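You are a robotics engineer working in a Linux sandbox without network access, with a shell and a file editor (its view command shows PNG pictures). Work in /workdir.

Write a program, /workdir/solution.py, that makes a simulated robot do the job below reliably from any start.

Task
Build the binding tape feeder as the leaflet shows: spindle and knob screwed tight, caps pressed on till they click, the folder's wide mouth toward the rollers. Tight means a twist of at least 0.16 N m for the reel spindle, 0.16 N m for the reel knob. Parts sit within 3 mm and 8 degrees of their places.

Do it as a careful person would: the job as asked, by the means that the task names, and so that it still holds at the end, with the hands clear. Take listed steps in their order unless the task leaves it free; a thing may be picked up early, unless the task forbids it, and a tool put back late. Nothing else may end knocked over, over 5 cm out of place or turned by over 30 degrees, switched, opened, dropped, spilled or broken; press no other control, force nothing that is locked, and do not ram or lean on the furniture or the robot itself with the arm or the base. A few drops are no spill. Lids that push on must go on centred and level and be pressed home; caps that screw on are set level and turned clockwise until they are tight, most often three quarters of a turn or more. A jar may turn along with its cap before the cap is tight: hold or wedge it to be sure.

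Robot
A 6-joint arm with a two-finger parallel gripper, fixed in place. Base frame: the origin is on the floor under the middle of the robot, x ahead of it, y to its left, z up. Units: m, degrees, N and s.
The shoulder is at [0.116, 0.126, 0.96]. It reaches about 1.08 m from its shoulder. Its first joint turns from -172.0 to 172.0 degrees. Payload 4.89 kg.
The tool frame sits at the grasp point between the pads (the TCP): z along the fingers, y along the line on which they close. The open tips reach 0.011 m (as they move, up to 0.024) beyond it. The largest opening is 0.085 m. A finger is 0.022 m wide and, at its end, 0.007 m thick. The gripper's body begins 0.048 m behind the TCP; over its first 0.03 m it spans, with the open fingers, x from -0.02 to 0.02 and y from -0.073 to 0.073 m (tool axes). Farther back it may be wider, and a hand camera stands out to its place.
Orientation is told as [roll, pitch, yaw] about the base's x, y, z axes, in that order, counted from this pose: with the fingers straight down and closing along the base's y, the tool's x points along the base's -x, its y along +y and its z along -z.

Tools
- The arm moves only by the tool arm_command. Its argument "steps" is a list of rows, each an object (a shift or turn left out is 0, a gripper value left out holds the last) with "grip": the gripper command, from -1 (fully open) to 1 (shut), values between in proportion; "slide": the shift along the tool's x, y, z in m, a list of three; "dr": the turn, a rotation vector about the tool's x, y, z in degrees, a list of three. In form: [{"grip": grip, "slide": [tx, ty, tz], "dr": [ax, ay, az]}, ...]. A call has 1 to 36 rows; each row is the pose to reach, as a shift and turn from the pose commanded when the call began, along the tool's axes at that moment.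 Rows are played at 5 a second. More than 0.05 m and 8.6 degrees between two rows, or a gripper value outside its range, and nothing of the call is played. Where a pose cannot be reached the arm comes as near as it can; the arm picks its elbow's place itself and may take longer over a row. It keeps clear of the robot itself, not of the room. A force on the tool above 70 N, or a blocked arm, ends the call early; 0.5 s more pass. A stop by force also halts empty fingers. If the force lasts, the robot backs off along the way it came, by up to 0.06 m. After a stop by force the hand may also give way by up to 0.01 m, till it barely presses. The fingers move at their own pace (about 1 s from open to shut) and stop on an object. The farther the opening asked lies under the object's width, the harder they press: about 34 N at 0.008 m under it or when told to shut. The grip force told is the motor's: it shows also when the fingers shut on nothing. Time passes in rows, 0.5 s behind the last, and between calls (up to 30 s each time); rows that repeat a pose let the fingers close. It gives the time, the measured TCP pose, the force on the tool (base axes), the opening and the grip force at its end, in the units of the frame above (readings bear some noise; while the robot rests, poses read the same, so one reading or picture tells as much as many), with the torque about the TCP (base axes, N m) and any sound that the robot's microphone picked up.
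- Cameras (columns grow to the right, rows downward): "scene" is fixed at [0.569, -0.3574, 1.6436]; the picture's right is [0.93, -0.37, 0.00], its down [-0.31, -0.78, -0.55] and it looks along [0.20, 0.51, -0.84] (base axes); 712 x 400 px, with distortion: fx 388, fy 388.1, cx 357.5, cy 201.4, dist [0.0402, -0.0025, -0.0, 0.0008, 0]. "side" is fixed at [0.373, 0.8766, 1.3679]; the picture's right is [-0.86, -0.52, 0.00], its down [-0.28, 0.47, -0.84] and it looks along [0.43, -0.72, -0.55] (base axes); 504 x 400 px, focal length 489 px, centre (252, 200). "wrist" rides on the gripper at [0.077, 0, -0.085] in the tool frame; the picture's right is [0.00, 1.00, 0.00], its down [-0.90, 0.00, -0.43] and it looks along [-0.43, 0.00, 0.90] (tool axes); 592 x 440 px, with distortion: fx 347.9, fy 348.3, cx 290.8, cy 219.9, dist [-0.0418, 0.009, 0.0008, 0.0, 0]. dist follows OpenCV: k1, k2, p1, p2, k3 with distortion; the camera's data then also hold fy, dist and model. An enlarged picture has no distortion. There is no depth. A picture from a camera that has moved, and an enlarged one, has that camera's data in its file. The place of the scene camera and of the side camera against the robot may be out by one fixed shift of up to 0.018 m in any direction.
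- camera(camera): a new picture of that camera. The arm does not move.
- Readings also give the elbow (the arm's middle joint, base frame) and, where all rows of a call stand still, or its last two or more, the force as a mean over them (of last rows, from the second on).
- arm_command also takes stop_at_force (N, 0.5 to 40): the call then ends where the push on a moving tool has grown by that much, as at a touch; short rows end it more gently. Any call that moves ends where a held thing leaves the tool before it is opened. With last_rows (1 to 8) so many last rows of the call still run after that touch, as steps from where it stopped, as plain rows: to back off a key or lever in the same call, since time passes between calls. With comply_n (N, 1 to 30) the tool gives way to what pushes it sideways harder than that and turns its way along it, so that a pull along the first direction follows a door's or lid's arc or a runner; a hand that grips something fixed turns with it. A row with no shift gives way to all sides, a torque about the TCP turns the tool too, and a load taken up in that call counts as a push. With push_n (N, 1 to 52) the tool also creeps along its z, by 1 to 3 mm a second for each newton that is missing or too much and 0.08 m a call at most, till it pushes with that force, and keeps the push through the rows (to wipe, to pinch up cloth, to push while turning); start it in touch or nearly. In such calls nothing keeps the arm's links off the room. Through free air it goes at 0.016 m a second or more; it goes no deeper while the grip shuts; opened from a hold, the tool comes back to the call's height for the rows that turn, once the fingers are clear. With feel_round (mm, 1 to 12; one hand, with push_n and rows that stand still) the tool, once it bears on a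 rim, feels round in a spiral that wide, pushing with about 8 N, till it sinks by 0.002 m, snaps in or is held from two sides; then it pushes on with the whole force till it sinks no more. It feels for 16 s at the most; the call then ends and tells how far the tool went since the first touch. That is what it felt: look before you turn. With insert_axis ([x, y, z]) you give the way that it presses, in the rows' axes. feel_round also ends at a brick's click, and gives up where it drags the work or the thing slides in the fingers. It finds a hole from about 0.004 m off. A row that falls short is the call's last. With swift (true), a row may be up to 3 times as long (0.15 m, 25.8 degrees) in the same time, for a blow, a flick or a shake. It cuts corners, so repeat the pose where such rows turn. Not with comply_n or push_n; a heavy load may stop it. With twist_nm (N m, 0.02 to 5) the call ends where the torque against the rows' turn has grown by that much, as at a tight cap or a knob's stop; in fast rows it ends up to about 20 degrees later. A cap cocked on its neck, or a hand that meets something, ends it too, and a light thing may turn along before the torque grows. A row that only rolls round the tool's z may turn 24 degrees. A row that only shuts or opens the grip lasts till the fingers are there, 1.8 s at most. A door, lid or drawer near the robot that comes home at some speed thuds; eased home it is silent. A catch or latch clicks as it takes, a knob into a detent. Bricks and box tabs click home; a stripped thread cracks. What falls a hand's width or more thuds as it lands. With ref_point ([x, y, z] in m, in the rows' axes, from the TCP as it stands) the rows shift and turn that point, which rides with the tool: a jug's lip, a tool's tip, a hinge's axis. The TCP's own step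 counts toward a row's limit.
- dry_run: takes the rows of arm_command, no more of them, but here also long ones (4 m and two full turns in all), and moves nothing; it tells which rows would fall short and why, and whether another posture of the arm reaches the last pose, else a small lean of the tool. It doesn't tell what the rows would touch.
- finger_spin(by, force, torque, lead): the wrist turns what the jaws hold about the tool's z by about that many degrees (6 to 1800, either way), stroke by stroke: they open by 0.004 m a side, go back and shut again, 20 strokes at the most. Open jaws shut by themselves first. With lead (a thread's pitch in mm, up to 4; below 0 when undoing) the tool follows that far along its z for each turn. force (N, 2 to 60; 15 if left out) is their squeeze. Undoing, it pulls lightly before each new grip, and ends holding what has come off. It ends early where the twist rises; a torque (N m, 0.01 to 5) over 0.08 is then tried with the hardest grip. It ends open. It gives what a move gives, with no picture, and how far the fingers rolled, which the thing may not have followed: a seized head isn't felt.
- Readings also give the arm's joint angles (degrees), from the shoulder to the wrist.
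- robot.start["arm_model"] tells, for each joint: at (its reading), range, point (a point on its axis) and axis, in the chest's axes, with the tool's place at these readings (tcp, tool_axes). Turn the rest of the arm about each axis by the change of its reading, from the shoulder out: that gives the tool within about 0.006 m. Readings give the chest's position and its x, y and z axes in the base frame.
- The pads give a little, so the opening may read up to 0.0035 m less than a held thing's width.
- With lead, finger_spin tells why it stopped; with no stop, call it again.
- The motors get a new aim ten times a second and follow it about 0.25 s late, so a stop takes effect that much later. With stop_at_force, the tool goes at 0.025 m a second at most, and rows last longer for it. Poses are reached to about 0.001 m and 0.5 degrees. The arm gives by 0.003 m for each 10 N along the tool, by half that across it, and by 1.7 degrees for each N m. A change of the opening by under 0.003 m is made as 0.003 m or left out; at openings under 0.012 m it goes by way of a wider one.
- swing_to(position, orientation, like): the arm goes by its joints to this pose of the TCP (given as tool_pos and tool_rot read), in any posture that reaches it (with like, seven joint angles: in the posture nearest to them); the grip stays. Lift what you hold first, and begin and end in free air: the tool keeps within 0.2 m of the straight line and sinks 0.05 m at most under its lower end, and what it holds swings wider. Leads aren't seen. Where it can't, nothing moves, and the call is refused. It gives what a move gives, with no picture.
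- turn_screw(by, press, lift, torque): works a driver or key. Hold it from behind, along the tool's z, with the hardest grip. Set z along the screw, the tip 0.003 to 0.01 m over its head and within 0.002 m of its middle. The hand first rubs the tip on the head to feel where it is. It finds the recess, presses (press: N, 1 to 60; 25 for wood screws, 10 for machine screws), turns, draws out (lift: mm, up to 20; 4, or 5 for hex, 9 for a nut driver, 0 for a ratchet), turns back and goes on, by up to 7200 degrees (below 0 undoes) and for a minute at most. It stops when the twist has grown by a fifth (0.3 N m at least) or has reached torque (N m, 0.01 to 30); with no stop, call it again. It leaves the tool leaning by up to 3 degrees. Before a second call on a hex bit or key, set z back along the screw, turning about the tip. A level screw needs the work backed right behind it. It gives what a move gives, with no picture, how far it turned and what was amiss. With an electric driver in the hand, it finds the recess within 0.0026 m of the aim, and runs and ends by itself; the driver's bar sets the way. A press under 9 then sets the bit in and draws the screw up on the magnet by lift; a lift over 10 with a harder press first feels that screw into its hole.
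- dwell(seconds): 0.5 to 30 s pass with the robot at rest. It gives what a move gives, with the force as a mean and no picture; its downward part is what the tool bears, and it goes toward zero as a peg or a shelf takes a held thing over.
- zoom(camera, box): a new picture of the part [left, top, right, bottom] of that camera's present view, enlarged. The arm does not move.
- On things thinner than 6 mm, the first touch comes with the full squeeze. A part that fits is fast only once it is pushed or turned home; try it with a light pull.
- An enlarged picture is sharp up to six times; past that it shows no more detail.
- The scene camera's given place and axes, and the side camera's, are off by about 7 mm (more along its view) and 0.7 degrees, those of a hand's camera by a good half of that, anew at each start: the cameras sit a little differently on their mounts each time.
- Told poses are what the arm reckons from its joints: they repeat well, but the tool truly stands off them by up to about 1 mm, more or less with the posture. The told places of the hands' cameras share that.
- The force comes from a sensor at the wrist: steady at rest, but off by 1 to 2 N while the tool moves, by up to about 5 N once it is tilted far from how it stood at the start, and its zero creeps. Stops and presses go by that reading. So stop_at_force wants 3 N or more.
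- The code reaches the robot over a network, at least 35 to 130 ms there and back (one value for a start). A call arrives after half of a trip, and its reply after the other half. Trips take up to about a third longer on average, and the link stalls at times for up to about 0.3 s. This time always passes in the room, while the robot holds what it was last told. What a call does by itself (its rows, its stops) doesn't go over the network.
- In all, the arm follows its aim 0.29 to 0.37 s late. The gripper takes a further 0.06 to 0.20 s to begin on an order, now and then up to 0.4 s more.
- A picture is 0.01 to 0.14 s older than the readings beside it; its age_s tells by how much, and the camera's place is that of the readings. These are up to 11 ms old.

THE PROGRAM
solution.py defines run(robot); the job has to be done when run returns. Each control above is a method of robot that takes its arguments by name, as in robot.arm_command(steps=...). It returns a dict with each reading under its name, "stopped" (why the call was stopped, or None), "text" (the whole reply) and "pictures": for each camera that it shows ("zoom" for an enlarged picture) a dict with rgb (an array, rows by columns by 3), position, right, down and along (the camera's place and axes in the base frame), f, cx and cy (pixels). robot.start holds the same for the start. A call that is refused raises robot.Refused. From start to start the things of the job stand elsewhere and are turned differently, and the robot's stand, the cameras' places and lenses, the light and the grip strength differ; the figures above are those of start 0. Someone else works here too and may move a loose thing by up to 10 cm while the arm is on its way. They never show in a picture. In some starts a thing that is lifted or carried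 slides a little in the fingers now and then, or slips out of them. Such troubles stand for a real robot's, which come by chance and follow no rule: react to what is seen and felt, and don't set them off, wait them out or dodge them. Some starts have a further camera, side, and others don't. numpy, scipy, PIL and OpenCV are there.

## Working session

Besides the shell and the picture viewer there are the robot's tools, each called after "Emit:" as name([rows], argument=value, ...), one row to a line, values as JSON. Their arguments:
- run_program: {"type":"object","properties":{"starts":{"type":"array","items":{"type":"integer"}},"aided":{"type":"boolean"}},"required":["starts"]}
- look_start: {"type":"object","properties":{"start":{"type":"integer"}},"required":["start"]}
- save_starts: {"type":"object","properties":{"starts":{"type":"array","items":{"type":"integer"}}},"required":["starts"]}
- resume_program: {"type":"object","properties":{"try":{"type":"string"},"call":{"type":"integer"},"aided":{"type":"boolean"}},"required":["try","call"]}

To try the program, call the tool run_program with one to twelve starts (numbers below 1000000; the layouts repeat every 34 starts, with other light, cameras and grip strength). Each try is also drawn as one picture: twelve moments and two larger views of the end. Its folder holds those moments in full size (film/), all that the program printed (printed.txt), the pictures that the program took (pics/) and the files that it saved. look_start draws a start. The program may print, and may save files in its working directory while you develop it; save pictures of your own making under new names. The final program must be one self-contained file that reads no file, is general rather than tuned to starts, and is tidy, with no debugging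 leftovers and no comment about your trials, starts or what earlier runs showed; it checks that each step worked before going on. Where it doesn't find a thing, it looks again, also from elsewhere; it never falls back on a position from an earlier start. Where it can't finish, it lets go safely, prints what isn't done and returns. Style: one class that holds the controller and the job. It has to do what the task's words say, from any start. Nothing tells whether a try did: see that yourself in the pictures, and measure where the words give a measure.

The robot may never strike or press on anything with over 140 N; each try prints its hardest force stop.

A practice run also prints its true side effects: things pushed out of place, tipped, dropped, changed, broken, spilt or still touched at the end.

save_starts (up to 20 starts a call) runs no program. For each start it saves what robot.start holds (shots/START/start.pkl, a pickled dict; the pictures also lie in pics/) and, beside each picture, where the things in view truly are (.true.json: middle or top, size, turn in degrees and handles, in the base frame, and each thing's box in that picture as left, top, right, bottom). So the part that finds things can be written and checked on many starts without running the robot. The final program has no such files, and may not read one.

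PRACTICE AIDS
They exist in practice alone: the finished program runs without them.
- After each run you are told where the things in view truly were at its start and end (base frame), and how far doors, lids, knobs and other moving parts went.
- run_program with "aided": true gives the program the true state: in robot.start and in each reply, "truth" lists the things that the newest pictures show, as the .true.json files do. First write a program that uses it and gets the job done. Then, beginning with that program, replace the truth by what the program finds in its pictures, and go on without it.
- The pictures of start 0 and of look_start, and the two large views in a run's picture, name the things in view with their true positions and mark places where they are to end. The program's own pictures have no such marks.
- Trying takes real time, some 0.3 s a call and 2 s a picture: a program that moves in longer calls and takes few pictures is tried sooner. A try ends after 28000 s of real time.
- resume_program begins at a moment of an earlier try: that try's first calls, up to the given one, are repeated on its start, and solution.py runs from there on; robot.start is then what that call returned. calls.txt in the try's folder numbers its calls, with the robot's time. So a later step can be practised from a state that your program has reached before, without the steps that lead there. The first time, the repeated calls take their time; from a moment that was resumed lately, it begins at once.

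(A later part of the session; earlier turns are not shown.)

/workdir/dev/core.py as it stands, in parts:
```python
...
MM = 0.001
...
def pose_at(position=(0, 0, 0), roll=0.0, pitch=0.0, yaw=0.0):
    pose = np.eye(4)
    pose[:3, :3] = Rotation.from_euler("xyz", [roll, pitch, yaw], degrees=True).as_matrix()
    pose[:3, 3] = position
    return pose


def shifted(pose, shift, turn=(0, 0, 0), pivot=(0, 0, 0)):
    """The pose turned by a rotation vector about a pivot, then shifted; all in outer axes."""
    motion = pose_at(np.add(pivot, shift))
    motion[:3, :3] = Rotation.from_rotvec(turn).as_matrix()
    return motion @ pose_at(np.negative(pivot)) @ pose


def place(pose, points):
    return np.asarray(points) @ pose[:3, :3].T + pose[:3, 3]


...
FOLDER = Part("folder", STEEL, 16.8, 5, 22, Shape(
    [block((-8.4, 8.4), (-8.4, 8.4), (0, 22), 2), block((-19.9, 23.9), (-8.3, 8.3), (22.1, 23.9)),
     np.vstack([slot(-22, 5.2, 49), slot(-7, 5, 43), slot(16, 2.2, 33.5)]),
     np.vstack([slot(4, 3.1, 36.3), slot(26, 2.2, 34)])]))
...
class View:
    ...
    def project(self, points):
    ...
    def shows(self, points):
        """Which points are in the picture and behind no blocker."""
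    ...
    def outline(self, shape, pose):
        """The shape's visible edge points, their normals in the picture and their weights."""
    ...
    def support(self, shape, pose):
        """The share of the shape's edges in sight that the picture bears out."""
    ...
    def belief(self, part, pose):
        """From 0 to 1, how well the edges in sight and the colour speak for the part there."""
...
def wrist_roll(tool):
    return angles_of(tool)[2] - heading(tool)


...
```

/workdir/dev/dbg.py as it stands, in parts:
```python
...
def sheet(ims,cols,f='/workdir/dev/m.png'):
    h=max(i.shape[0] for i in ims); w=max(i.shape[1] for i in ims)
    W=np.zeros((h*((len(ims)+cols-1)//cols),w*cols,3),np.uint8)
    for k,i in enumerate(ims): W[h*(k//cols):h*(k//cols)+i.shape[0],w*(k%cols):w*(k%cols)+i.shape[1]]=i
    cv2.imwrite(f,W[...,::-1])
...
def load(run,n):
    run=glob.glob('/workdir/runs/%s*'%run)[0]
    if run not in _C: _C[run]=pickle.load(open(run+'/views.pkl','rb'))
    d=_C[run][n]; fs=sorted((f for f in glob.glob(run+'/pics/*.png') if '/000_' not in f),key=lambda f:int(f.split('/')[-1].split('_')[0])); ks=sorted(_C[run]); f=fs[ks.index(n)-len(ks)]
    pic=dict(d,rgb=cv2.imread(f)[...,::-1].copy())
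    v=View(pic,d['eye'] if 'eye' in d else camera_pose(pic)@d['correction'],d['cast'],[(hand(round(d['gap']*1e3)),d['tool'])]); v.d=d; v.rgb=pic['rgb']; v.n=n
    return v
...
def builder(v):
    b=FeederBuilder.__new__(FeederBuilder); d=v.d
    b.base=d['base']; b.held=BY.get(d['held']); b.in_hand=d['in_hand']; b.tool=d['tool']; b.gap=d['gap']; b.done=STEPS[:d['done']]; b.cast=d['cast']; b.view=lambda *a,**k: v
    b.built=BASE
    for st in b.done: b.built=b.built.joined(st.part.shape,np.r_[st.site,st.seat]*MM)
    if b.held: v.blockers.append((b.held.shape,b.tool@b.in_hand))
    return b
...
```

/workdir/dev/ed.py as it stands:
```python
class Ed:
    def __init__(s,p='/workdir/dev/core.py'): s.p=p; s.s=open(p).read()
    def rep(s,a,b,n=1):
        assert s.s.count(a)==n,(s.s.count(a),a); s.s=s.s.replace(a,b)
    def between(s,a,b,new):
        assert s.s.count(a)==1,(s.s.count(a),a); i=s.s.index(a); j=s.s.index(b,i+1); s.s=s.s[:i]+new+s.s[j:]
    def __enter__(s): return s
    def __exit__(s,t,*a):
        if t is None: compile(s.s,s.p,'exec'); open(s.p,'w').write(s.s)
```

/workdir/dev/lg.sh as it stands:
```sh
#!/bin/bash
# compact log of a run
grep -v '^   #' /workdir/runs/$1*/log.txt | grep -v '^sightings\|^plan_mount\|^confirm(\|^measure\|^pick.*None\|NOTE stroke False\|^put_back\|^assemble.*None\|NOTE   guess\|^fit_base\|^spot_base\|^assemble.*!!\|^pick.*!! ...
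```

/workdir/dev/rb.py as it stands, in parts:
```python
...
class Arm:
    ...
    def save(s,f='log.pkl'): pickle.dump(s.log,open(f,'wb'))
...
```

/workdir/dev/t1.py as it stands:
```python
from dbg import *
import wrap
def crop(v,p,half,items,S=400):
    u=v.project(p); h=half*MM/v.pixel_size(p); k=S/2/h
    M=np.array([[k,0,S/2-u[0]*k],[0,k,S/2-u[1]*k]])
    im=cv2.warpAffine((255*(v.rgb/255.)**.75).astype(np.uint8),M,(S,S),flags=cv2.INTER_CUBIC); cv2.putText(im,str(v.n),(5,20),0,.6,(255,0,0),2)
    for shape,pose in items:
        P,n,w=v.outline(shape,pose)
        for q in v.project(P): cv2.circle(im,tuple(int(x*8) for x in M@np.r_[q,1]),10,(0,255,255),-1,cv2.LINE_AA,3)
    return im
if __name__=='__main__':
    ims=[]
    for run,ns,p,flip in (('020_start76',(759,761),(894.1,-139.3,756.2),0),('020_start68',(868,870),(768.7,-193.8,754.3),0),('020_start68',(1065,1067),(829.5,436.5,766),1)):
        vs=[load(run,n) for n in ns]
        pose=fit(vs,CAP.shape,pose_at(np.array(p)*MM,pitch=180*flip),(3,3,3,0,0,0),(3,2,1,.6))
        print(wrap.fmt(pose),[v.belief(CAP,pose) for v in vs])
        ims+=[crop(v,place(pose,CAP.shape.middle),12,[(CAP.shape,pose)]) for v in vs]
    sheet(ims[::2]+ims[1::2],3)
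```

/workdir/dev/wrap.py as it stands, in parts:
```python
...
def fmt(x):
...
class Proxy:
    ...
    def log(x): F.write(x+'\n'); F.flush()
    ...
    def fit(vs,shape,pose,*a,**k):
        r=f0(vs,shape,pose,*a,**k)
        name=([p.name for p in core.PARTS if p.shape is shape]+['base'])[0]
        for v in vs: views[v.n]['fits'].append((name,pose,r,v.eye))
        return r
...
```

Emit:
run_program(starts=[68,70,76,83])

```text
start 68: the program ran to its end; ended at 4156 s after 1444 calls; force stops 0; side effects: none; picture: runs/022_start68/film.png
truly, at the start (base frame, m): feeder base middle [0.89, 0.169, 0.786], turned -81.0 degrees; nylon bush middle [0.767, -0.043, 0.759], turned -90.0 degrees; lower disc middle [0.872, 0.55, 0.767], turned -93.0 degrees; binding tape roll middle [0.768, 0.48, 0.765], turned -93.0 degrees; upper disc middle [0.865, 0.4, 0.762], turned -93.0 degrees; guide roller middle [0.867, -0.182, 0.768], turned -90.0 degrees; guide roller middle [0.867, -0.242, 0.768], turned -90.0 degrees; tape folder middle [0.767, -0.115, 0.779], turned -90.0 degrees; reel spindle middle [0.867, -0.042, 0.792], turned -90.0 degrees; reel knob middle [0.867, -0.112, 0.763], turned -90.0 degrees; roller cap middle [0.767, -0.193, 0.76], turned -90.0 degrees; roller cap middle [0.767, -0.248, 0.76], turned -90.0 degrees; roller tray middle [0.812, -0.147, 0.756], turned -90.0 degrees
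truly, at the end (base frame, m): feeder base middle [0.89, 0.169, 0.786], turned -81.0 degrees; nylon bush middle [0.883, 0.221, 0.783], turned 106.0 degrees; lower disc middle [0.882, 0.221, 0.799], turned -51.0 degrees; binding tape roll middle [0.882, 0.221, 0.8], turned -123.0 degrees; upper disc middle [0.882, 0.221, 0.818], turned -103.0 degrees; guide roller middle [0.873, 0.126, 0.801], turned -89.0 degrees; guide roller middle [0.92, 0.146, 0.801], turned -98.0 degrees; tape folder middle [0.883, 0.025, 0.77], turned -90.0 degrees; reel spindle middle [0.882, 0.221, 0.801], turned 70.0 degrees; reel knob middle [0.882, 0.221, 0.836], turned -160.0 degrees; roller cap middle [0.873, 0.126, 0.82], turned -61.0 degrees; roller cap middle [0.92, 0.146, 0.82], turned 24.0 degrees; roller tray middle [0.812, -0.148, 0.756], turned -90.0 degrees; tape feeder leaflet middle [1.135, 0.165, 0.883], turned -90.0 degrees; pressing board middle [1.085, -0.195, 0.756], turned -90.0 degrees; dotted cotton piece middle [1.111, -0.215, 0.763], its own corners [[1.029, -0.122, 0.762], [1.027, -0.296, 0.766], [1.182, -0.303, 0.763], [1.185, -0.13, 0.762]], 100% lying open
truly, parts that move: sewing pedal turns from 0 (shut) to 11 (open) degrees: -0 at the start, -0 to -0 on the way, -0 at the end; iron heat dial turns from 0 (shut) to 270 (open) degrees: 0 at the start, 0 to 0 on the way, 0 at the end
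Setback: DROP spindle.
Setback: DROP bush.
Setback: the lower disc is no longer where it was.
Setback: DROP lower disc.
Setback: the lower disc has slid in the fingers.
Setback: the base doesn't stay in place.
Setback: DROP tape roll.
Setback: DROP upper disc.
Setback: DROP knob.
Setback: DROP roller.
Setback: DROP roller.
Setback: DROP cap.
Setback: DROP cap.
Setback: DROP folder.
Setback: the folder isn't to be seen.
Setback: there is no way to get at the folder.
Setback: there is no way to get at the folder.
Setback: there is no way to get at the folder.
Setback: there is no way to get at the folder.
Setback: there is no way to get at the folder.
Setback: there is no way to get at the folder.
Setback: the folder is no longer where it was.
Setback: there is no way to get at the folder.
Setback: the folder isn't to be seen.
Setback: there is no way to get at the folder.
Not fitted: folder.
sim 4156s real 4001s calls 1444

start 70: the program ran to its end; ended at 2115 s after 972 calls; force stops 0; side effects: none; picture: runs/022_start70/film.png
truly, at the start (base frame, m): feeder base middle [0.869, 0.168, 0.786], turned -100.0 degrees; nylon bush middle [0.781, -0.022, 0.759], turned -90.0 degrees; lower disc middle [0.859, 0.54, 0.767], turned -91.0 degrees; binding tape roll middle [0.757, 0.467, 0.765], turned -91.0 degrees; upper disc middle [0.856, 0.39, 0.762], turned -91.0 degrees; guide roller middle [0.88, -0.163, 0.768], turned -90.0 degrees; guide roller middle [0.88, -0.223, 0.768], turned -90.0 degrees; tape folder middle [0.781, -0.094, 0.779], turned -90.0 degrees; reel spindle middle [0.881, -0.023, 0.792], turned -90.0 degrees; reel knob middle [0.881, -0.093, 0.763], turned -90.0 degrees; roller cap middle [0.78, -0.172, 0.76],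 turned -90.0 degrees; roller cap middle [0.78, -0.227, 0.76], turned -90.0 degrees
truly, at the end (base frame, m): feeder base middle [0.869, 0.168, 0.786], turned -100.0 degrees; nylon bush middle [0.878, 0.22, 0.783], turned -24.0 degrees; lower disc middle [0.878, 0.22, 0.799], turned -113.0 degrees; binding tape roll middle [0.878, 0.219, 0.8], turned 176.0 degrees; upper disc middle [0.878, 0.219, 0.818], turned -97.0 degrees; guide roller middle [0.838, 0.133, 0.801], turned -85.0 degrees; guide roller middle [0.89, 0.136, 0.801], turned -118.0 degrees; tape folder middle [0.862, 0.081, 0.788], turned -101.0 degrees; reel spindle middle [0.878, 0.219, 0.801], turned 113.0 degrees; reel knob middle [0.878, 0.219, 0.836], turned -136.0 degrees; roller cap middle [0.89, 0.136, 0.82], turned -62.0 degrees; roller cap middle [0.838, 0.133, 0.82], turned 156.0 degrees; roller tray middle [0.825, -0.128, 0.756], turned -90.0 degrees; tape feeder leaflet middle [1.135, 0.165, 0.883], turned -90.0 degrees; reel tray middle [0.817, 0.466, 0.756], turned -91.0 degrees
truly, parts that move: sewing pedal turns from 0 (shut) to 11 (open) degrees: -0 at the start, -0 to -0 on the way, -0 at the end; iron heat dial turns from 0 (shut) to 270 (open) degrees: 0 at the start, 0 to 0 on the way, 0 at the end
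Setback: DROP spindle.
Setback: the spindle slipped out of the fingers.
Setback: DROP bush.
Setback: DROP lower disc.
Setback: DROP tape roll.
Setback: DROP upper disc.
Setback: DROP knob.
Setback: there is no way to get at the knob.
Setback: the knob is no longer where it was.
Setback: DROP roller.
Setback: DROP roller.
Setback: DROP cap.
Setback: DROP cap.
Setback: DROP folder.
The feeder is built.
sim 2115s real 1314s calls 972

start 76: the program ran to its end; ended at 3094 s after 1172 calls; force stops 0; side effects: none; picture: runs/022_start76/film.png
truly, at the start (base frame, m): feeder base middle [0.939, 0.221, 0.786], turned -95.0 degrees; nylon bush middle [0.834, 0.027, 0.759], turned -90.0 degrees; lower disc middle [0.92, 0.58, 0.767], turned -90.0 degrees; binding tape roll middle [0.82, 0.506, 0.765], turned -90.0 degrees; upper disc middle [0.919, 0.43, 0.762], turned -90.0 degrees; guide roller middle [0.934, -0.113, 0.768], turned -90.0 degrees; guide roller middle [0.934, -0.173, 0.768], turned -90.0 degrees; tape folder middle [0.834, -0.045, 0.779], turned -90.0 degrees; reel spindle middle [0.934, 0.027, 0.792], turned -90.0 degrees; reel knob middle [0.934, -0.043, 0.763], turned -90.0 degrees; roller cap middle [0.834, -0.123, 0.76], turned -90.0 degrees; roller cap middle [0.834, -0.178, 0.76], turned -90.0 degrees; roller tray middle [0.879, -0.078, 0.756], turned -90.0 degrees
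truly, at the end (base frame, m): feeder base middle [0.905, 0.223, 0.786], turned -90.0 degrees; nylon bush middle [0.905, 0.275, 0.783], turned 126.0 degrees; lower disc middle [0.904, 0.275, 0.799], turned -109.0 degrees; binding tape roll middle [0.904, 0.275, 0.8], turned -100.0 degrees; upper disc middle [0.905, 0.275, 0.818], turned -95.0 degrees; guide roller middle [0.88, 0.183, 0.801], turned -71.0 degrees; guide roller middle [0.931, 0.194, 0.801], turned 79.0 degrees; tape folder middle [0.912, 0.135, 0.788], turned -90.0 degrees; reel spindle middle [0.905, 0.275, 0.801], turned 49.0 degrees; reel knob middle [0.905, 0.275, 0.836], turned 137.0 degrees; roller cap middle [0.88, 0.183, 0.82], turned -77.0 degrees; roller cap middle [0.93, 0.194, 0.82], turned -10.0 degrees; roller tray middle [0.879, -0.078, 0.756], turned -90.0 degrees; tape feeder leaflet middle [1.185, 0.215, 0.883], turned -90.0 degrees; reel tray middle [0.88, 0.505, 0.756], turned -90.0 degrees
truly, parts that move: sewing pedal turns from 0 (shut) to 11 (open) degrees: -0 at the start, -0 to -0 on the way, -0 at the end
Setback: the spindle slipped out of the fingers.
Setback: the spindle has slid in the fingers.
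Setback: DROP bush.
Setback: DROP lower disc.
Setback: DROP tape roll.
Setback: DROP upper disc.
Setback: the knob is no longer where it was.
Setback: DROP knob.
Setback: there is no way to get at the knob.
Setback: there is no way to get at the knob.
Setback: there is no way to get at the knob.
Setback: DROP roller.
Setback: DROP roller.
Setback: DROP cap.
Setback: DROP cap.
Setback: the cap has slid in the fingers.
Setback: DROP folder.
Setback: the folder isn't to be seen.
Setback: the folder isn't to be seen.
The feeder is built.
sim 3094s real 2328s calls 1172

start 83: the program ran to its end; ended at 1955 s after 842 calls; force stops 0; side effects: none; picture: runs/022_start83/film.png
truly, at the start (base frame, m): feeder base middle [0.8, 0.115, 0.786], turned -85.0 degrees; nylon bush middle [0.683, -0.076, 0.759], turned -91.0 degrees; lower disc middle [0.77, 0.48, 0.767], turned -90.0 degrees; binding tape roll middle [0.67, 0.405, 0.765], turned -90.0 degrees; upper disc middle [0.77, 0.33, 0.762], turned -90.0 degrees; guide roller middle [0.781, -0.218, 0.768], turned -91.0 degrees; guide roller middle [0.78, -0.278, 0.768], turned -91.0 degrees; tape folder middle [0.682, -0.148, 0.779], turned -91.0 degrees; reel spindle middle [0.783, -0.078, 0.792], turned -91.0 degrees; reel knob middle [0.782, -0.148, 0.763], turned -91.0 degrees; roller cap middle [0.681, -0.226, 0.76], turned -91.0 degrees; roller cap middle [0.68, -0.281, 0.76], turned -91.0 degrees; roller tray middle [0.726, -0.182, 0.756], turned -91.0 degrees
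truly, at the end (base frame, m): feeder base middle [0.8, 0.115, 0.786], turned -85.0 degrees; nylon bush middle [0.796, 0.167, 0.783], turned 130.0 degrees; lower disc middle [0.796, 0.167, 0.799], turned -106.0 degrees; binding tape roll middle [0.795, 0.167, 0.8], turned -39.0 degrees; upper disc middle [0.796, 0.167, 0.818], turned -91.0 degrees; guide roller middle [0.78, 0.073, 0.801], turned -44.0 degrees; guide roller middle [0.828, 0.089, 0.801], turned -160.0 degrees; tape folder middle [0.682, -0.148, 0.779], turned -91.0 degrees; reel spindle middle [0.796, 0.167, 0.801], turned 26.0 degrees; reel knob middle [0.796, 0.167, 0.836], turned 113.0 degrees; roller cap middle [0.793, -0.023, 0.756], turned -52.0 degrees; roller cap middle [0.68, -0.281, 0.76], turned -91.0 degrees; roller tray middle [0.726, -0.182, 0.756], turned -91.0 degrees; tape feeder leaflet middle [1.035, 0.115, 0.883], turned -90.0 degrees; pressing board middle [0.985, -0.245, 0.756], turned -90.0 degrees
truly, parts that move: sewing pedal turns from 0 (shut) to 11 (open) degrees: -0 at the start, -0 to -0 on the way, -0 at the end; iron heat dial turns from 0 (shut) to 270 (open) degrees: 0 at the start, 0 to 0 on the way, 0 at the end
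Setback: DROP spindle.
Setback: DROP bush.
Setback: DROP lower disc.
Setback: DROP tape roll.
Setback: DROP upper disc.
Setback: DROP knob.
Setback: DROP roller.
Setback: DROP roller.
Setback: DROP cap.
Setback: there is no way to get at the cap.
Setback: there is no way to get at the cap.
Setback: there is no way to get at the cap.
Setback: there is no way to get at the cap.
Setback: there is no way to get at the cap.
Setback: there is no way to get at the cap.
Setback: there is no way to get at the cap.
Setback: there is no way to get at the cap.
Setback: there is no way to get at the cap.
Setback: there is no way to get at the cap.
Setback: there is no way to get at the cap.
Not fitted: cap, cap, folder.
sim 1955s real 1405s calls 842
```

```bash
cd /workdir; dev/lg.sh 022_start83 | grep 'find(cap)\|DROPPED cap' | cut -c1-110 | head -6; dev/lg.sh 022_start68 | grep 'find(folder)\|DROPPED folder' | cut -c1-110;  dev/lg.sh 022_start76 | grep -A30 'DROPPED folder' | grep 'find(folder)\|set down\|confirmed' | cut -c1-110 | tr '\n' ';'; echo; grep -B34 "assemble.*stay in place" runs/022_start68/log.txt | grep -v '^plan_mount' | cut -c1-170 | sed 's/fit_base(\(V[0-9]*\),<[^>]*>)/\1/; s/ F\[.*//'
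```

```text
find(cap) -> <[ 679.8 -226.2  755.5] yaw0.7>  [0.9s]
DROPPED cap 0 <[725.2 -88.1 885.6] yaw161.0 up[-0. -0. -1.]>
find(cap) -> <[797.4 -20.2 755.2] yaw-92.3 up[-0.79 -0.61  0.02]>  [9.5s]
find(cap) -> <[796.7 -19.8 757.3] yaw-156.9 up[-0.8  -0.6   0.05]>  [14.1s]
find(cap) -> <[797.3 -20.2 755.7] yaw-98.2 up[-0.8  -0.59  0.05]>  [16.0s]
find(cap) -> <[796.8 -20.  756.7] yaw-111.0 up[-0.78 -0.62  0.04]>  [14.9s]
find(folder) -> <[ 766.2 -112.8  756.1] yaw-89.4 up[-0.  0.  1.]>  [2.6s]
DROPPED folder 45 <[882.7  46.2 890.1] yaw97.5 up[-0.09  0.7  -0.71]>
find(folder) !! the folder isn't to be seen
find(folder) -> <[1043.9   40.9  738. ] yaw-90.4>  [109.7s]
find(folder) -> <[1049.6   42.3  736.8] yaw-88.1 up[-0.17 -0.08  0.98]>  [228.7s]
find(folder) -> <[1044.2  310.8  736. ] yaw-92.2>  [236.4s]
find(folder) -> <[1042.5  283.4  739. ] yaw91.9>  [41.7s]
find(folder) -> <[1041.3  362.7  771.9] yaw-0.2 up[0.   0.99 0.11]>  [55.9s]
find(folder) -> <[1049.    42.2  737.5] yaw-88.1 up[-0.17 -0.09  0.98]>  [182.7s]
find(folder) -> <[1022.1  306.9  778.3] yaw-85.1 up[-0.46 -0.15  0.88]>  [221.9s]
find(folder) -> <[1050.8  289.9  744.9] yaw-91.0 up[-0.42  0.02  0.91]>  [209.0s]
find(folder) !! the folder isn't to be seen
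find(folder) -> <[1049.6   41.9  736.6] yaw-88.3 up[-0.17 -0.08  0.98]>  [195.2s]
confirmed 0.371;confirmed 0.42;confirmed 0.402;confirmed 0.461;confirmed 0.424;find(folder) !! the folder isn't to be seen;confirmed 0.429;confirmed 0.453;confirmed 0.473;confirmed 0.402;confirmed 0.479;confirmed 0.291;find(folder) !! the folder isn't to be seen;confirmed 0.479;confirmed 0.534;find(folder) -> <[859.   54.3 772.8] yaw-96.0 up[0.25 0.97 0.04]>  [94.1s];set down <[ 871.2 -129.9  783.3] yaw45.0 up[ 0.58  0.58 -0.57]> 0.168;confirmed 0.711;
V377 -> (0,<[1086.2  -29.7  750.3] yaw152.5 up[0. 0. 1.]>)  [0.1s]
V377 -> (0,<[1086.2  -29.7  750.3] yaw152.5 up[0. 0. 1.]>)  [0.1s]
V377 -> (0,<[1086.2  -29.7  750.3] yaw-27.5 up[0. 0. 1.]>)  [0.1s]
V377 -> (0,<[1086.2  -29.7  750.3] yaw-27.5 up[0. 0. 1.]>)  [0.1s]
spot_base(V377) -> None  [0.9s]
   #378 t828 arm_c n19  pos[0.8502, 0.0558, 1.0744] rot[-0.1, 0.0, 71.1]
   #379 view f348
V379 -> (0.26,<[1089.8   62.7  750.3] yaw91.3 up[0. 0. 1.]>)  [0.1s]
V379 -> (0.265,<[1089.8   62.8  750.3] yaw91.3 up[0. 0. 1.]>)  [0.1s]
V379 -> (0.309,<[1090.5   61.9  750.3] yaw-89.1 up[0. 0. 1.]>)  [0.1s]
V379 -> (0.307,<[1090.3   62.1  750.3] yaw-89.0 up[0. 0. 1.]>)  [0.1s]
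spot_base(V379) -> None  [0.5s]
   #380 t832 arm_c n15  pos[0.5881, 0.2131, 1.1997] rot[0.0, -8.2, 22.3]
   #381 view f348
V381 -> (0.194,<[906.9  81.7 750.3] yaw169.5 up[0. 0. 1.]>)  [0.1s]
V381 -> (0.17,<[902.6  79.3 750.3] yaw172.3 up[0. 0. 1.]>)  [0.1s]
V381 -> (0.187,<[902.2  79.  750.3] yaw-6.2 up[0. 0. 1.]>)  [0.1s]
V381 -> (0.159,<[899.7  78.2 750.3] yaw-10.0 up[0. 0. 1.]>)  [0.1s]
V381 -> (0.315,<[1087.6   36.   750.3] yaw91.0 up[0. 0. 1.]>)  [0.1s]
V381 -> (0.316,<[1087.6   36.   750.3] yaw91.0 up[0. 0. 1.]>)  [0.1s]
V381 -> (0.324,<[1087.6   37.6  750.3] yaw-89.6 up[0. 0. 1.]>)  [0.1s]
V381 -> (0.328,<[1087.6   37.6  750.3] yaw-89.6 up[0. 0. 1.]>)  [0.1s]
spot_base(V381) -> None  [0.9s]
   #382 t837 arm_c n15  pos[0.615, -0.1282, 1.1997] rot[-0.1, -8.0, -13.0]
   #383 view f348
V383 -> (0.559,<[888.5 168.3 750.3] yaw99.2 up[0. 0. 1.]>)  [0.1s]
V383 -> (0.558,<[888.5 168.3 750.3] yaw99.2 up[0. 0. 1.]>)  [0.1s]
V383 -> (0.848,<[888.7 168.2 750.3] yaw-80.9 up[0. 0. 1.]>)  [0.1s]
V383 -> (0.848,<[888.7 168.2 750.3] yaw-80.9 up[0. 0. 1.]>)  [0.1s]
V383 -> (0.261,<[1095.   115.5  750.3] yaw96.4 up[0. 0. 1.]>)  [0.1s]
V383 -> (0.254,<[1095.1  115.5  750.3] yaw96.4 up[0. 0. 1.]>)  [0.1s]
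V383 -> (0.324,<[1094.4  114.1  750.3] yaw-82.7 up[0. 0. 1.]>)  [0.1s]
V383 -> (0.318,<[1094.5  114.1  750.3] yaw-82.8 up[0. 0. 1.]>)  [0.1s]
spot_base(V383) -> <[888.7 168.2 750.3] yaw-80.9 up[0. 0. 1.]>  [0.9s]
assemble(lower disc(-52, 0)) !! the base doesn't stay in place
```

```bash
cd /workdir && grep -H 'PRINT.*\(slipped\|has slid\)' runs/0{19,20,22}*/log.txt | sed 's/runs.//; s/.log.txt:PRINT Setback: the//' ; grep -B4 'assemble.*slipped' runs/022_start76/log.txt runs/022_start70/log.txt -h | cut -c1-230; grep -n 'assemble.*stay in place' runs/022_start68/log.txt | cut -c1-10; awk 'NR>640 && NR<900' runs/022_start68/log.txt | grep -A2 'view f[5-9]..$\|view f1...$' | grep 'view\|fit_base' | sed 's/fit_base(\(V[0-9]*\),<[^>]*>)/\1/' | cut -c1-70 | tail -24
```

```text
019_start38 folder has slid in the fingers.
019_start51 folder has slid in the fingers.
020_start68 roller has slid in the fingers.
020_start70 spindle slipped out of the fingers.
022_start68 lower disc has slid in the fingers.
022_start70 spindle slipped out of the fingers.
022_start76 spindle slipped out of the fingers.
022_start76 spindle has slid in the fingers.
022_start76 cap has slid in the fingers.
measure(spindle,<[935.   27.4 756.8] yaw-1.1 up[0. 0. 1.]>) -> (0.965,<[935.3  28.1 756.8] yaw-1.1 up[0. 0. 1.]>)  [0.1s]
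NOTE in hand [-0.08  0.35 29.67] 0.965
pick(spindle,<[934.6  27.3 756.8] yaw-1.1 up[0. 0. 1.]>) -> None  [0.2s]
   #59 t119 arm_c n22 {'stop_at_force': 6} pos[0.9352, 0.0277, 0.8193] rot[-0.1, 0.0, -10.0] F[0.1, 0.0, -0.6] T[0.01, 0.0, -0.01] gap10.0/23  stopped in row 7: the held thing left the tool; the commanded pose is now the measured 
assemble(spindle(-52, 0)) !! the spindle slipped out of the fingers
--
NOTE hold 0.97 0.977 [ 0.01  0.04 -0.  ]
plan_mount(spindle(-52, 0)) -> <[878.2 218.9 793.8] yaw-64.6 up[ 0.  0. -1.]>  [0.0s]
   #71 t160 arm_c n1  pos[0.8781, 0.2187, 0.8899] rot[0.1, -0.1, 115.2] F[0.4, 0.0, -1.1] T[0.0, 0.05, -0.01] gap25.6/30  
   #72 t162 arm_c n17 {'stop_at_force': 6} pos[0.8779, 0.2189, 0.8679] rot[0.0, 0.0, 115.2] F[0.6, 0.5, 3.4] T[-0.05, 0.09, 0.0] gap0.0/20  stopped in row 6: the held thing left the tool; the commanded pose is now the measured one
assemble(spindle(-52, 0)) !! the spindle slipped out of the fingers
974:assemb
   #290 view f561
   #314 view f704
V314 -> (0.903,<[890.3 168.5 750.3] yaw-80.8 up[0. 0. 1.]>)  [0.1s]
V314 -> (0.903,<[890.3 168.5 750.3] yaw-80.8 up[0. 0. 1.]>)  [0.1s]
   #315 view f825
   #320 view f889
   #326 view f558
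```

```bash
cd /workdir && awk 'NR>780 && NR<974' runs/022_start68/log.txt | grep -A2 'view f[4-9]..$\|view f1...$' | grep 'view\|fit_base' | sed 's/fit_base(\(V[0-9]*\),<[^>]*>)/\1/' | cut -c1-70 | tail -16; cd dev; python3 dbg.py 022_start68 314,350 2 0.9 2>&1 | tail -1; grep 'view f' ../runs/022_start68/log.txt | awk '{printf "%s%s ",$1,$3}' | grep -o '#326.*#384'
```

```text
   #346 view f443
V346 -> (0,<[890.  168.7 750.3] yaw-80.9 up[0. 0. 1.]>)  [0.0s]
V346 -> (0,<[890.  168.7 750.3] yaw-80.9 up[0. 0. 1.]>)  [0.1s]
   #359 view f445
V359 -> (0,<[890.5 168.7 750.3] yaw-80.6 up[0. 0. 1.]>)  [0.0s]
V359 -> (0,<[890.3 168.8 750.3] yaw-80.7 up[0. 0. 1.]>)  [0.1s]
   #372 view f443
V372 -> (0,<[890.3 168.7 750.3] yaw-80.7 up[0. 0. 1.]>)  [0.0s]
V372 -> (0,<[890.3 168.7 750.3] yaw-80.7 up[0. 0. 1.]>)  [0.1s]
KeyError: 350
```

```bash
cd /workdir/dev; python3 dbg.py 022_start68 314,346 2 0.9; grep -B3 '#346 view\|#314 view' ../runs/022_start68/log.txt | grep arm_c | cut -c1-100; cat > t3.py <<'E'
from dbg import *
import re
for d in sorted(glob.glob('/workdir/runs/019*')+glob.glob('/workdir/runs/022*')):
    run=d.split('/')[-1]; V=pickle.load(open(d+'/views.pkl','rb')); out=[]
    for n,x in V.items():
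        if x['held'] and 'disc' in x['held'] and x['fits'] and x['fits'][0][0]=='base' and x['f']>360:
            v=load(run,n); b=builder(v); P,_,w=v.outline(b.built,b.base); s=v.shows(P)
            out.append('%s %.0f: %.2f %.2f'%(x['held'][0],wrist_roll(x['tool']),np.average(s,weights=w),v.support(b.built,x['fits'][0][2])))
    print(run,out)
E
python3 t3.py
```

```text
   #313 t671 arm_c n8  pos[0.8558, 0.2268, 0.9725] rot[0.2, 0.1, -15.0] F[-0.8, 0.1, -0.2] T[-0.05, 
   #345 t758 arm_c n23  pos[0.8791, 0.2157, 0.8911] rot[0.2, 15.4, -100.7] F[0.1, -0.6, -0.6] T[0.06
019_start36 ['l 5: 0.58 0.90', 'u -4: 0.62 0.89']
019_start38 ['l -5: 0.64 0.87', 'u -3: 0.55 0.84']
019_start40 ['l -4: 0.71 0.86', 'u -3: 0.61 0.81']
019_start41 ['l -1: 0.46 0.84', 'u -0: 0.55 0.74']
019_start42 ['l 6: 0.38 0.91', 'u -3: 0.56 0.86']
019_start51 ['l 1: 0.62 0.90', 'u 1: 0.61 0.77']
022_start68 ['l 99: 0.39 0.91', 'l -102: 0.09 0.00', 'l -102: 0.08 0.00', 'l -102: 0.07 0.00', 'l -102: 0.08 0.00', 'l 4: 0.61 0.93', 'u 3: 0.55 0.86']
022_start70 ['l 3: 0.48 0.89', 'u 3: 0.60 0.78']
022_start76 ['l -1: 0.69 0.87', 'u 1: 0.70 0.86']
022_start83 ['l 3: 0.60 0.76', 'u 2: 0.57 0.79']
```

View /workdir/dev/m.png

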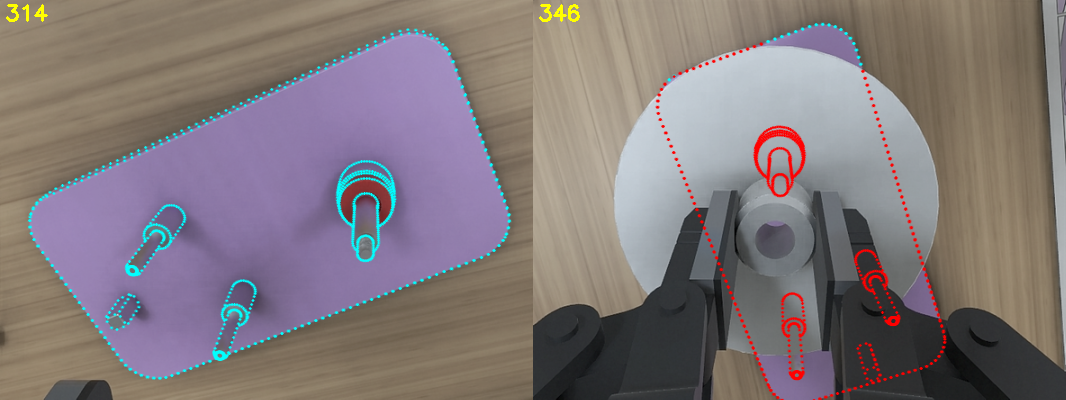

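```bash
cd /workdir/dev; python3 - <<'E'
from ed import Ed
with Ed() as e:
    e.rep("roll = (0, 0, 100, -100)[self.tries % 4]     # later tries come from other sides","roll = 0 if self.held else (0, 0, 100, -100)[self.tries % 4]    # retries vary the side")
E
for r in 022_start68 022_start76; do grep -A3000 'DROPPED folder' ../runs/$r/log.txt | grep 'view f\|^confirm(\|^sightings.*True\|PRINT' | cut -c1-140 | awk '/view/{printf "%s%s ", $1,$3; next}{print}' | sed 's/sightings(V[0-9]*,folder)/S/' | cut -c1-230 | head -14; echo; done
```

```text
PRINT Setback: DROP folder.
#1002f348 #1004f348 #1006f348 #1008f348 #1010f514 #1011f1473 #1013f348 #1015f348 #1017f1283 confirm(folder,V1015) -> None  [2.7s]
#1019f1243 confirm(folder,V1015) -> None  [1.0s]
#1021f1032 confirm(folder,V1015) -> None  [1.2s]
#1023f1294 confirm(folder,V1015) -> None  [2.2s]
#1025f1375 confirm(folder,V1015) -> None  [2.8s]
#1027f348 #1029f1633 confirm(folder,V1027) -> None  [1.2s]
#1031f1373 confirm(folder,V1027) -> None  [1.6s]
#1033f1320 confirm(folder,V1027) -> None  [1.3s]
#1035f348 #1037f348 #1039f1582 confirm(folder,V1037) -> None  [2.6s]
#1041f1531 confirm(folder,V1037) -> None  [3.1s]
PRINT Setback: the folder isn't to be seen.
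#1045f348 #1047f348 #1049f348 #1051f348 #1053f596 #1054f1315 #1057f348 #1059f1232 confirm(folder,V1057) -> None  [3.6s]
#1061f348 #1063f1300 confirm(folder,V1061) -> None  [2.8s]

PRINT Setback: DROP folder.
#1039f348 #1041f348 #1043f348 #1045f348 #1047f529 #1048f1582 #1050f348 #1052f348 #1054f1341 confirm(folder,V1052) -> None  [1.2s]
#1056f348 #1058f348 #1060f348 #1062f1735 confirm(folder,V1060) -> None  [2.0s]
#1064f1736 confirm(folder,V1060) -> None  [1.1s]
#1066f1682 confirm(folder,V1060) -> None  [2.3s]
#1068f1547 confirm(folder,V1060) -> None  [5.3s]
PRINT Setback: the folder isn't to be seen.
#1072f348 #1074f348 #1076f348 #1078f348 #1080f565 #1081f1215 #1084f348 #1086f348 #1088f1717 confirm(folder,V1086) -> None  [1.9s]
#1090f348 #1092f1736 confirm(folder,V1090) -> None  [1.2s]
#1094f1471 confirm(folder,V1090) -> None  [1.0s]
#1096f1735 confirm(folder,V1090) -> None  [1.2s]
#1098f348 #1100f1468 confirm(folder,V1098) -> None  [1.5s]
#1102f348 #1104f1736 confirm(folder,V1102) -> None  [1.3s]
PRINT Setback: the folder isn't to be seen.
```

```bash
cd /workdir/dev; python3 - <<'E'
from dbg import *
from t1 import crop
ims=[]
for run,n,p in (('022_start68',1013,(883,25,765)),('022_start68',1057,(883,25,765)),('022_start76',1050,(859,40,770)),('022_start76',1054,(859,40,770))):
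    v=load(run,n); ims.append(crop(v,np.array(p)*MM,60,[],380))
v=load('022_start68',1015); ims.append(cv2.resize(v.rgb,(380,282)))
v=load('022_start68',1059); ims.append(cv2.resize(v.rgb,(380,282)))
sheet(ims,3)
E
```

```text
(no output)
```

View /workdir/dev/m.png

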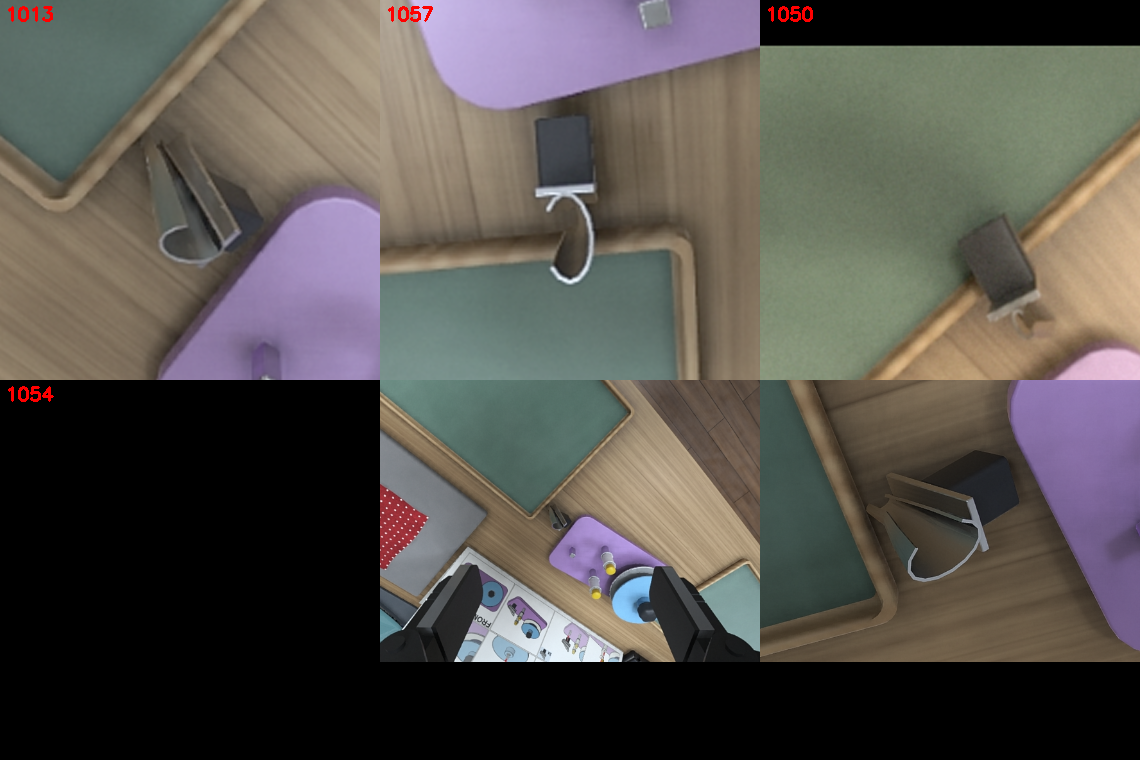

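```bash
cd /workdir/dev; cat > t4.py <<'E'
from dbg import *
from t1 import crop
import wrap
ims=[]
cases=[('022_start68',(1057,1059),(.883,.025)),('022_start68',(1013,1059),(.883,.025))]
for run,ns,p in cases[:1]:
    vs=[load(run,n) for n in ns]; b=builder(vs[0])
    best=[]
    for yaw in range(60,121,10):
      for pitch in (80,90,100):
        for y in (180,0):
            g=pose_at(pitch=pitch,yaw=yaw+y); m=place(g,FOLDER.shape.middle); g=shifted(g,(p[0]-m[0],p[1]-m[1],.750-place(g,FOLDER.shape.corners)[:,2].min()))
            q=fit(vs,FOLDER.shape,g,(5,5,3,8,8,8),(6,4,3,2,1,.6)); best.append((np.mean([v.support(FOLDER.shape,q) for v in vs]),q))
    s,q=max(best,key=score); print(s,wrap.fmt(q),q[:3,0],[ (v.support(FOLDER.shape,q),v.belief(FOLDER,q)) for v in vs],place(q,FOLDER.shape.corners)[:,2].min())
    np.save('q68.npy',q)
    vs.append(load(run,1013))
    ims+=[crop(v,place(q,FOLDER.shape.middle),38,[(FOLDER.shape,q)]) for v in vs]
    for v in vs:
        P,_,w=v.outline(FOLDER.shape,q); mask=np.zeros(v.size[::-1],np.uint8); cv2.fillConvexPoly(mask,cv2.convexHull(np.int32(v.project(P))),1)
        print(np.percentile(v.tone[mask>0],[10,25,50,75,90],axis=0).T)
import re
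V=pickle.load(open('/workdir/runs/022_start76/views.pkl','rb'))
L=open('/workdir/runs/022_start76/log.txt').read()
ns=[n for n,x in V.items() if x['fits'] and x['fits'][-1][0]=='folder' and len(x['fits'])==1 and n>1100][:3]; print(ns)
for n in ns:
    v=load('022_start76',n); q=v.d['fits'][-1][2]; ims.append(crop(v,place(q,FOLDER.shape.middle),38,[(FOLDER.shape,q)]))
sheet(ims,3)
E
python3 t4.py
```

```text
0.249304500706862 <[894.2   5.4 770.5] yaw116.5 up[-0.47  0.83  0.29]> [-0.13  0.26 -0.96] [(np.float64(0.21354109898208415), np.float64(0.17393210888778007)), (np.float64(0.2850679024316398), np.float64(0.11525107661639532))] 0.7526863930993147
[[-0.01  0.    0.14  0.19  0.21]
 [-0.33 -0.29 -0.22 -0.06 -0.01]
 [ 3.75  3.89  4.04  4.4   4.73]]
[[ 0.02  0.08  0.15  0.19  0.21]
 [-0.33 -0.31 -0.26 -0.19 -0.09]
 [ 3.71  3.9   4.15  4.31  4.48]]
[[ 0.04  0.07  0.14  0.19  0.2 ]
 [-0.31 -0.29 -0.22 -0.16 -0.11]
 [ 3.81  3.99  4.2   4.31  4.41]]
[1132, 1136, 1153]
```

View /workdir/dev/m.png

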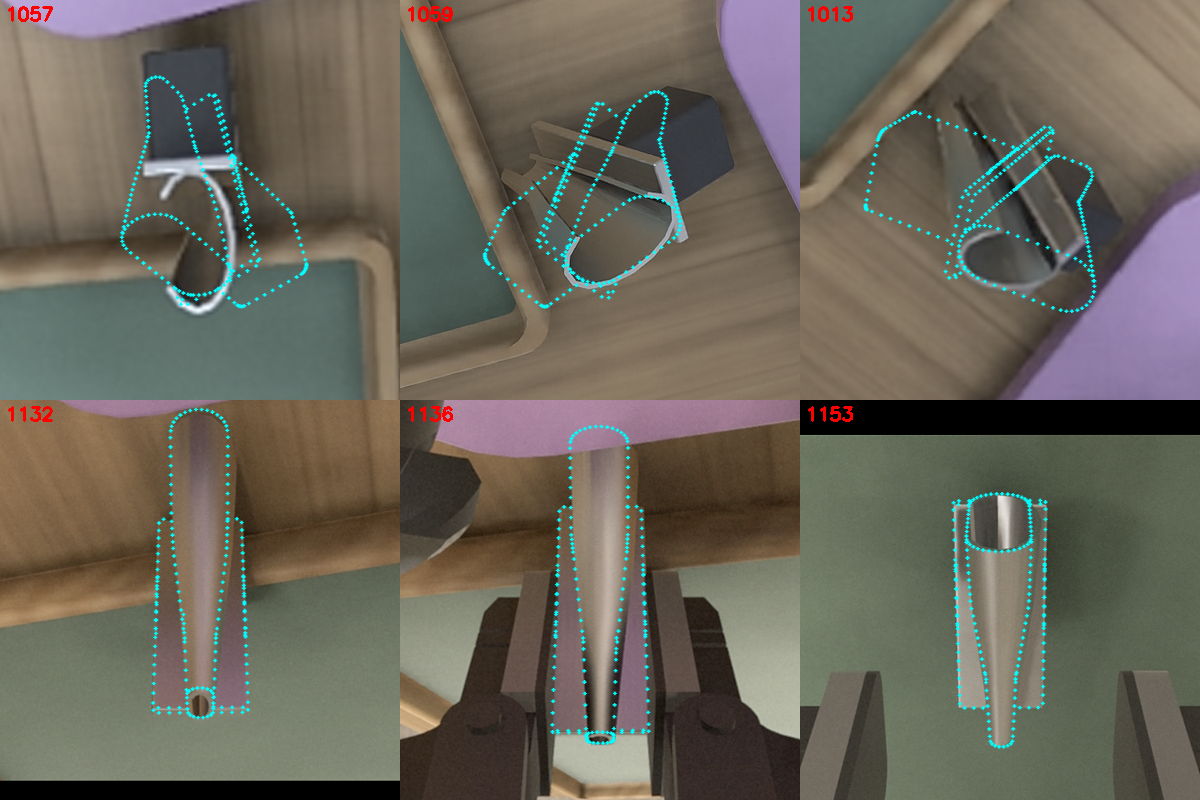

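```bash
cd /workdir/dev; sed -i 's/for pitch in (80,90,100)/for pitch in (50,60)/; s/^ns=\[n for.*/ns=[]/' t4.py; python3 t4.py
```

```text
0.7903850729508027 <[882.9  45.4 757.6] yaw-91.2 up[-0.01 -0.8   0.6 ]> [-0.01 -0.6  -0.8 ] [(np.float64(0.7123833521814436), np.float64(0.7123833521814436)), (np.float64(0.8683867937201619), np.float64(0.45070547348978224))] 0.7508255160407201
[[-0.01  0.    0.05  0.16  0.19]
 [-0.3  -0.25 -0.08 -0.01 -0.  ]
 [ 3.76  3.89  4.01  4.3   4.88]]
[[ 0.01  0.04  0.13  0.18  0.2 ]
 [-0.31 -0.29 -0.23 -0.13 -0.01]
 [ 3.69  3.83  4.06  4.26  4.37]]
[[ 0.03  0.06  0.11  0.16  0.18]
 [-0.28 -0.25 -0.2  -0.14 -0.09]
 [ 3.77  3.92  4.13  4.28  4.33]]
```

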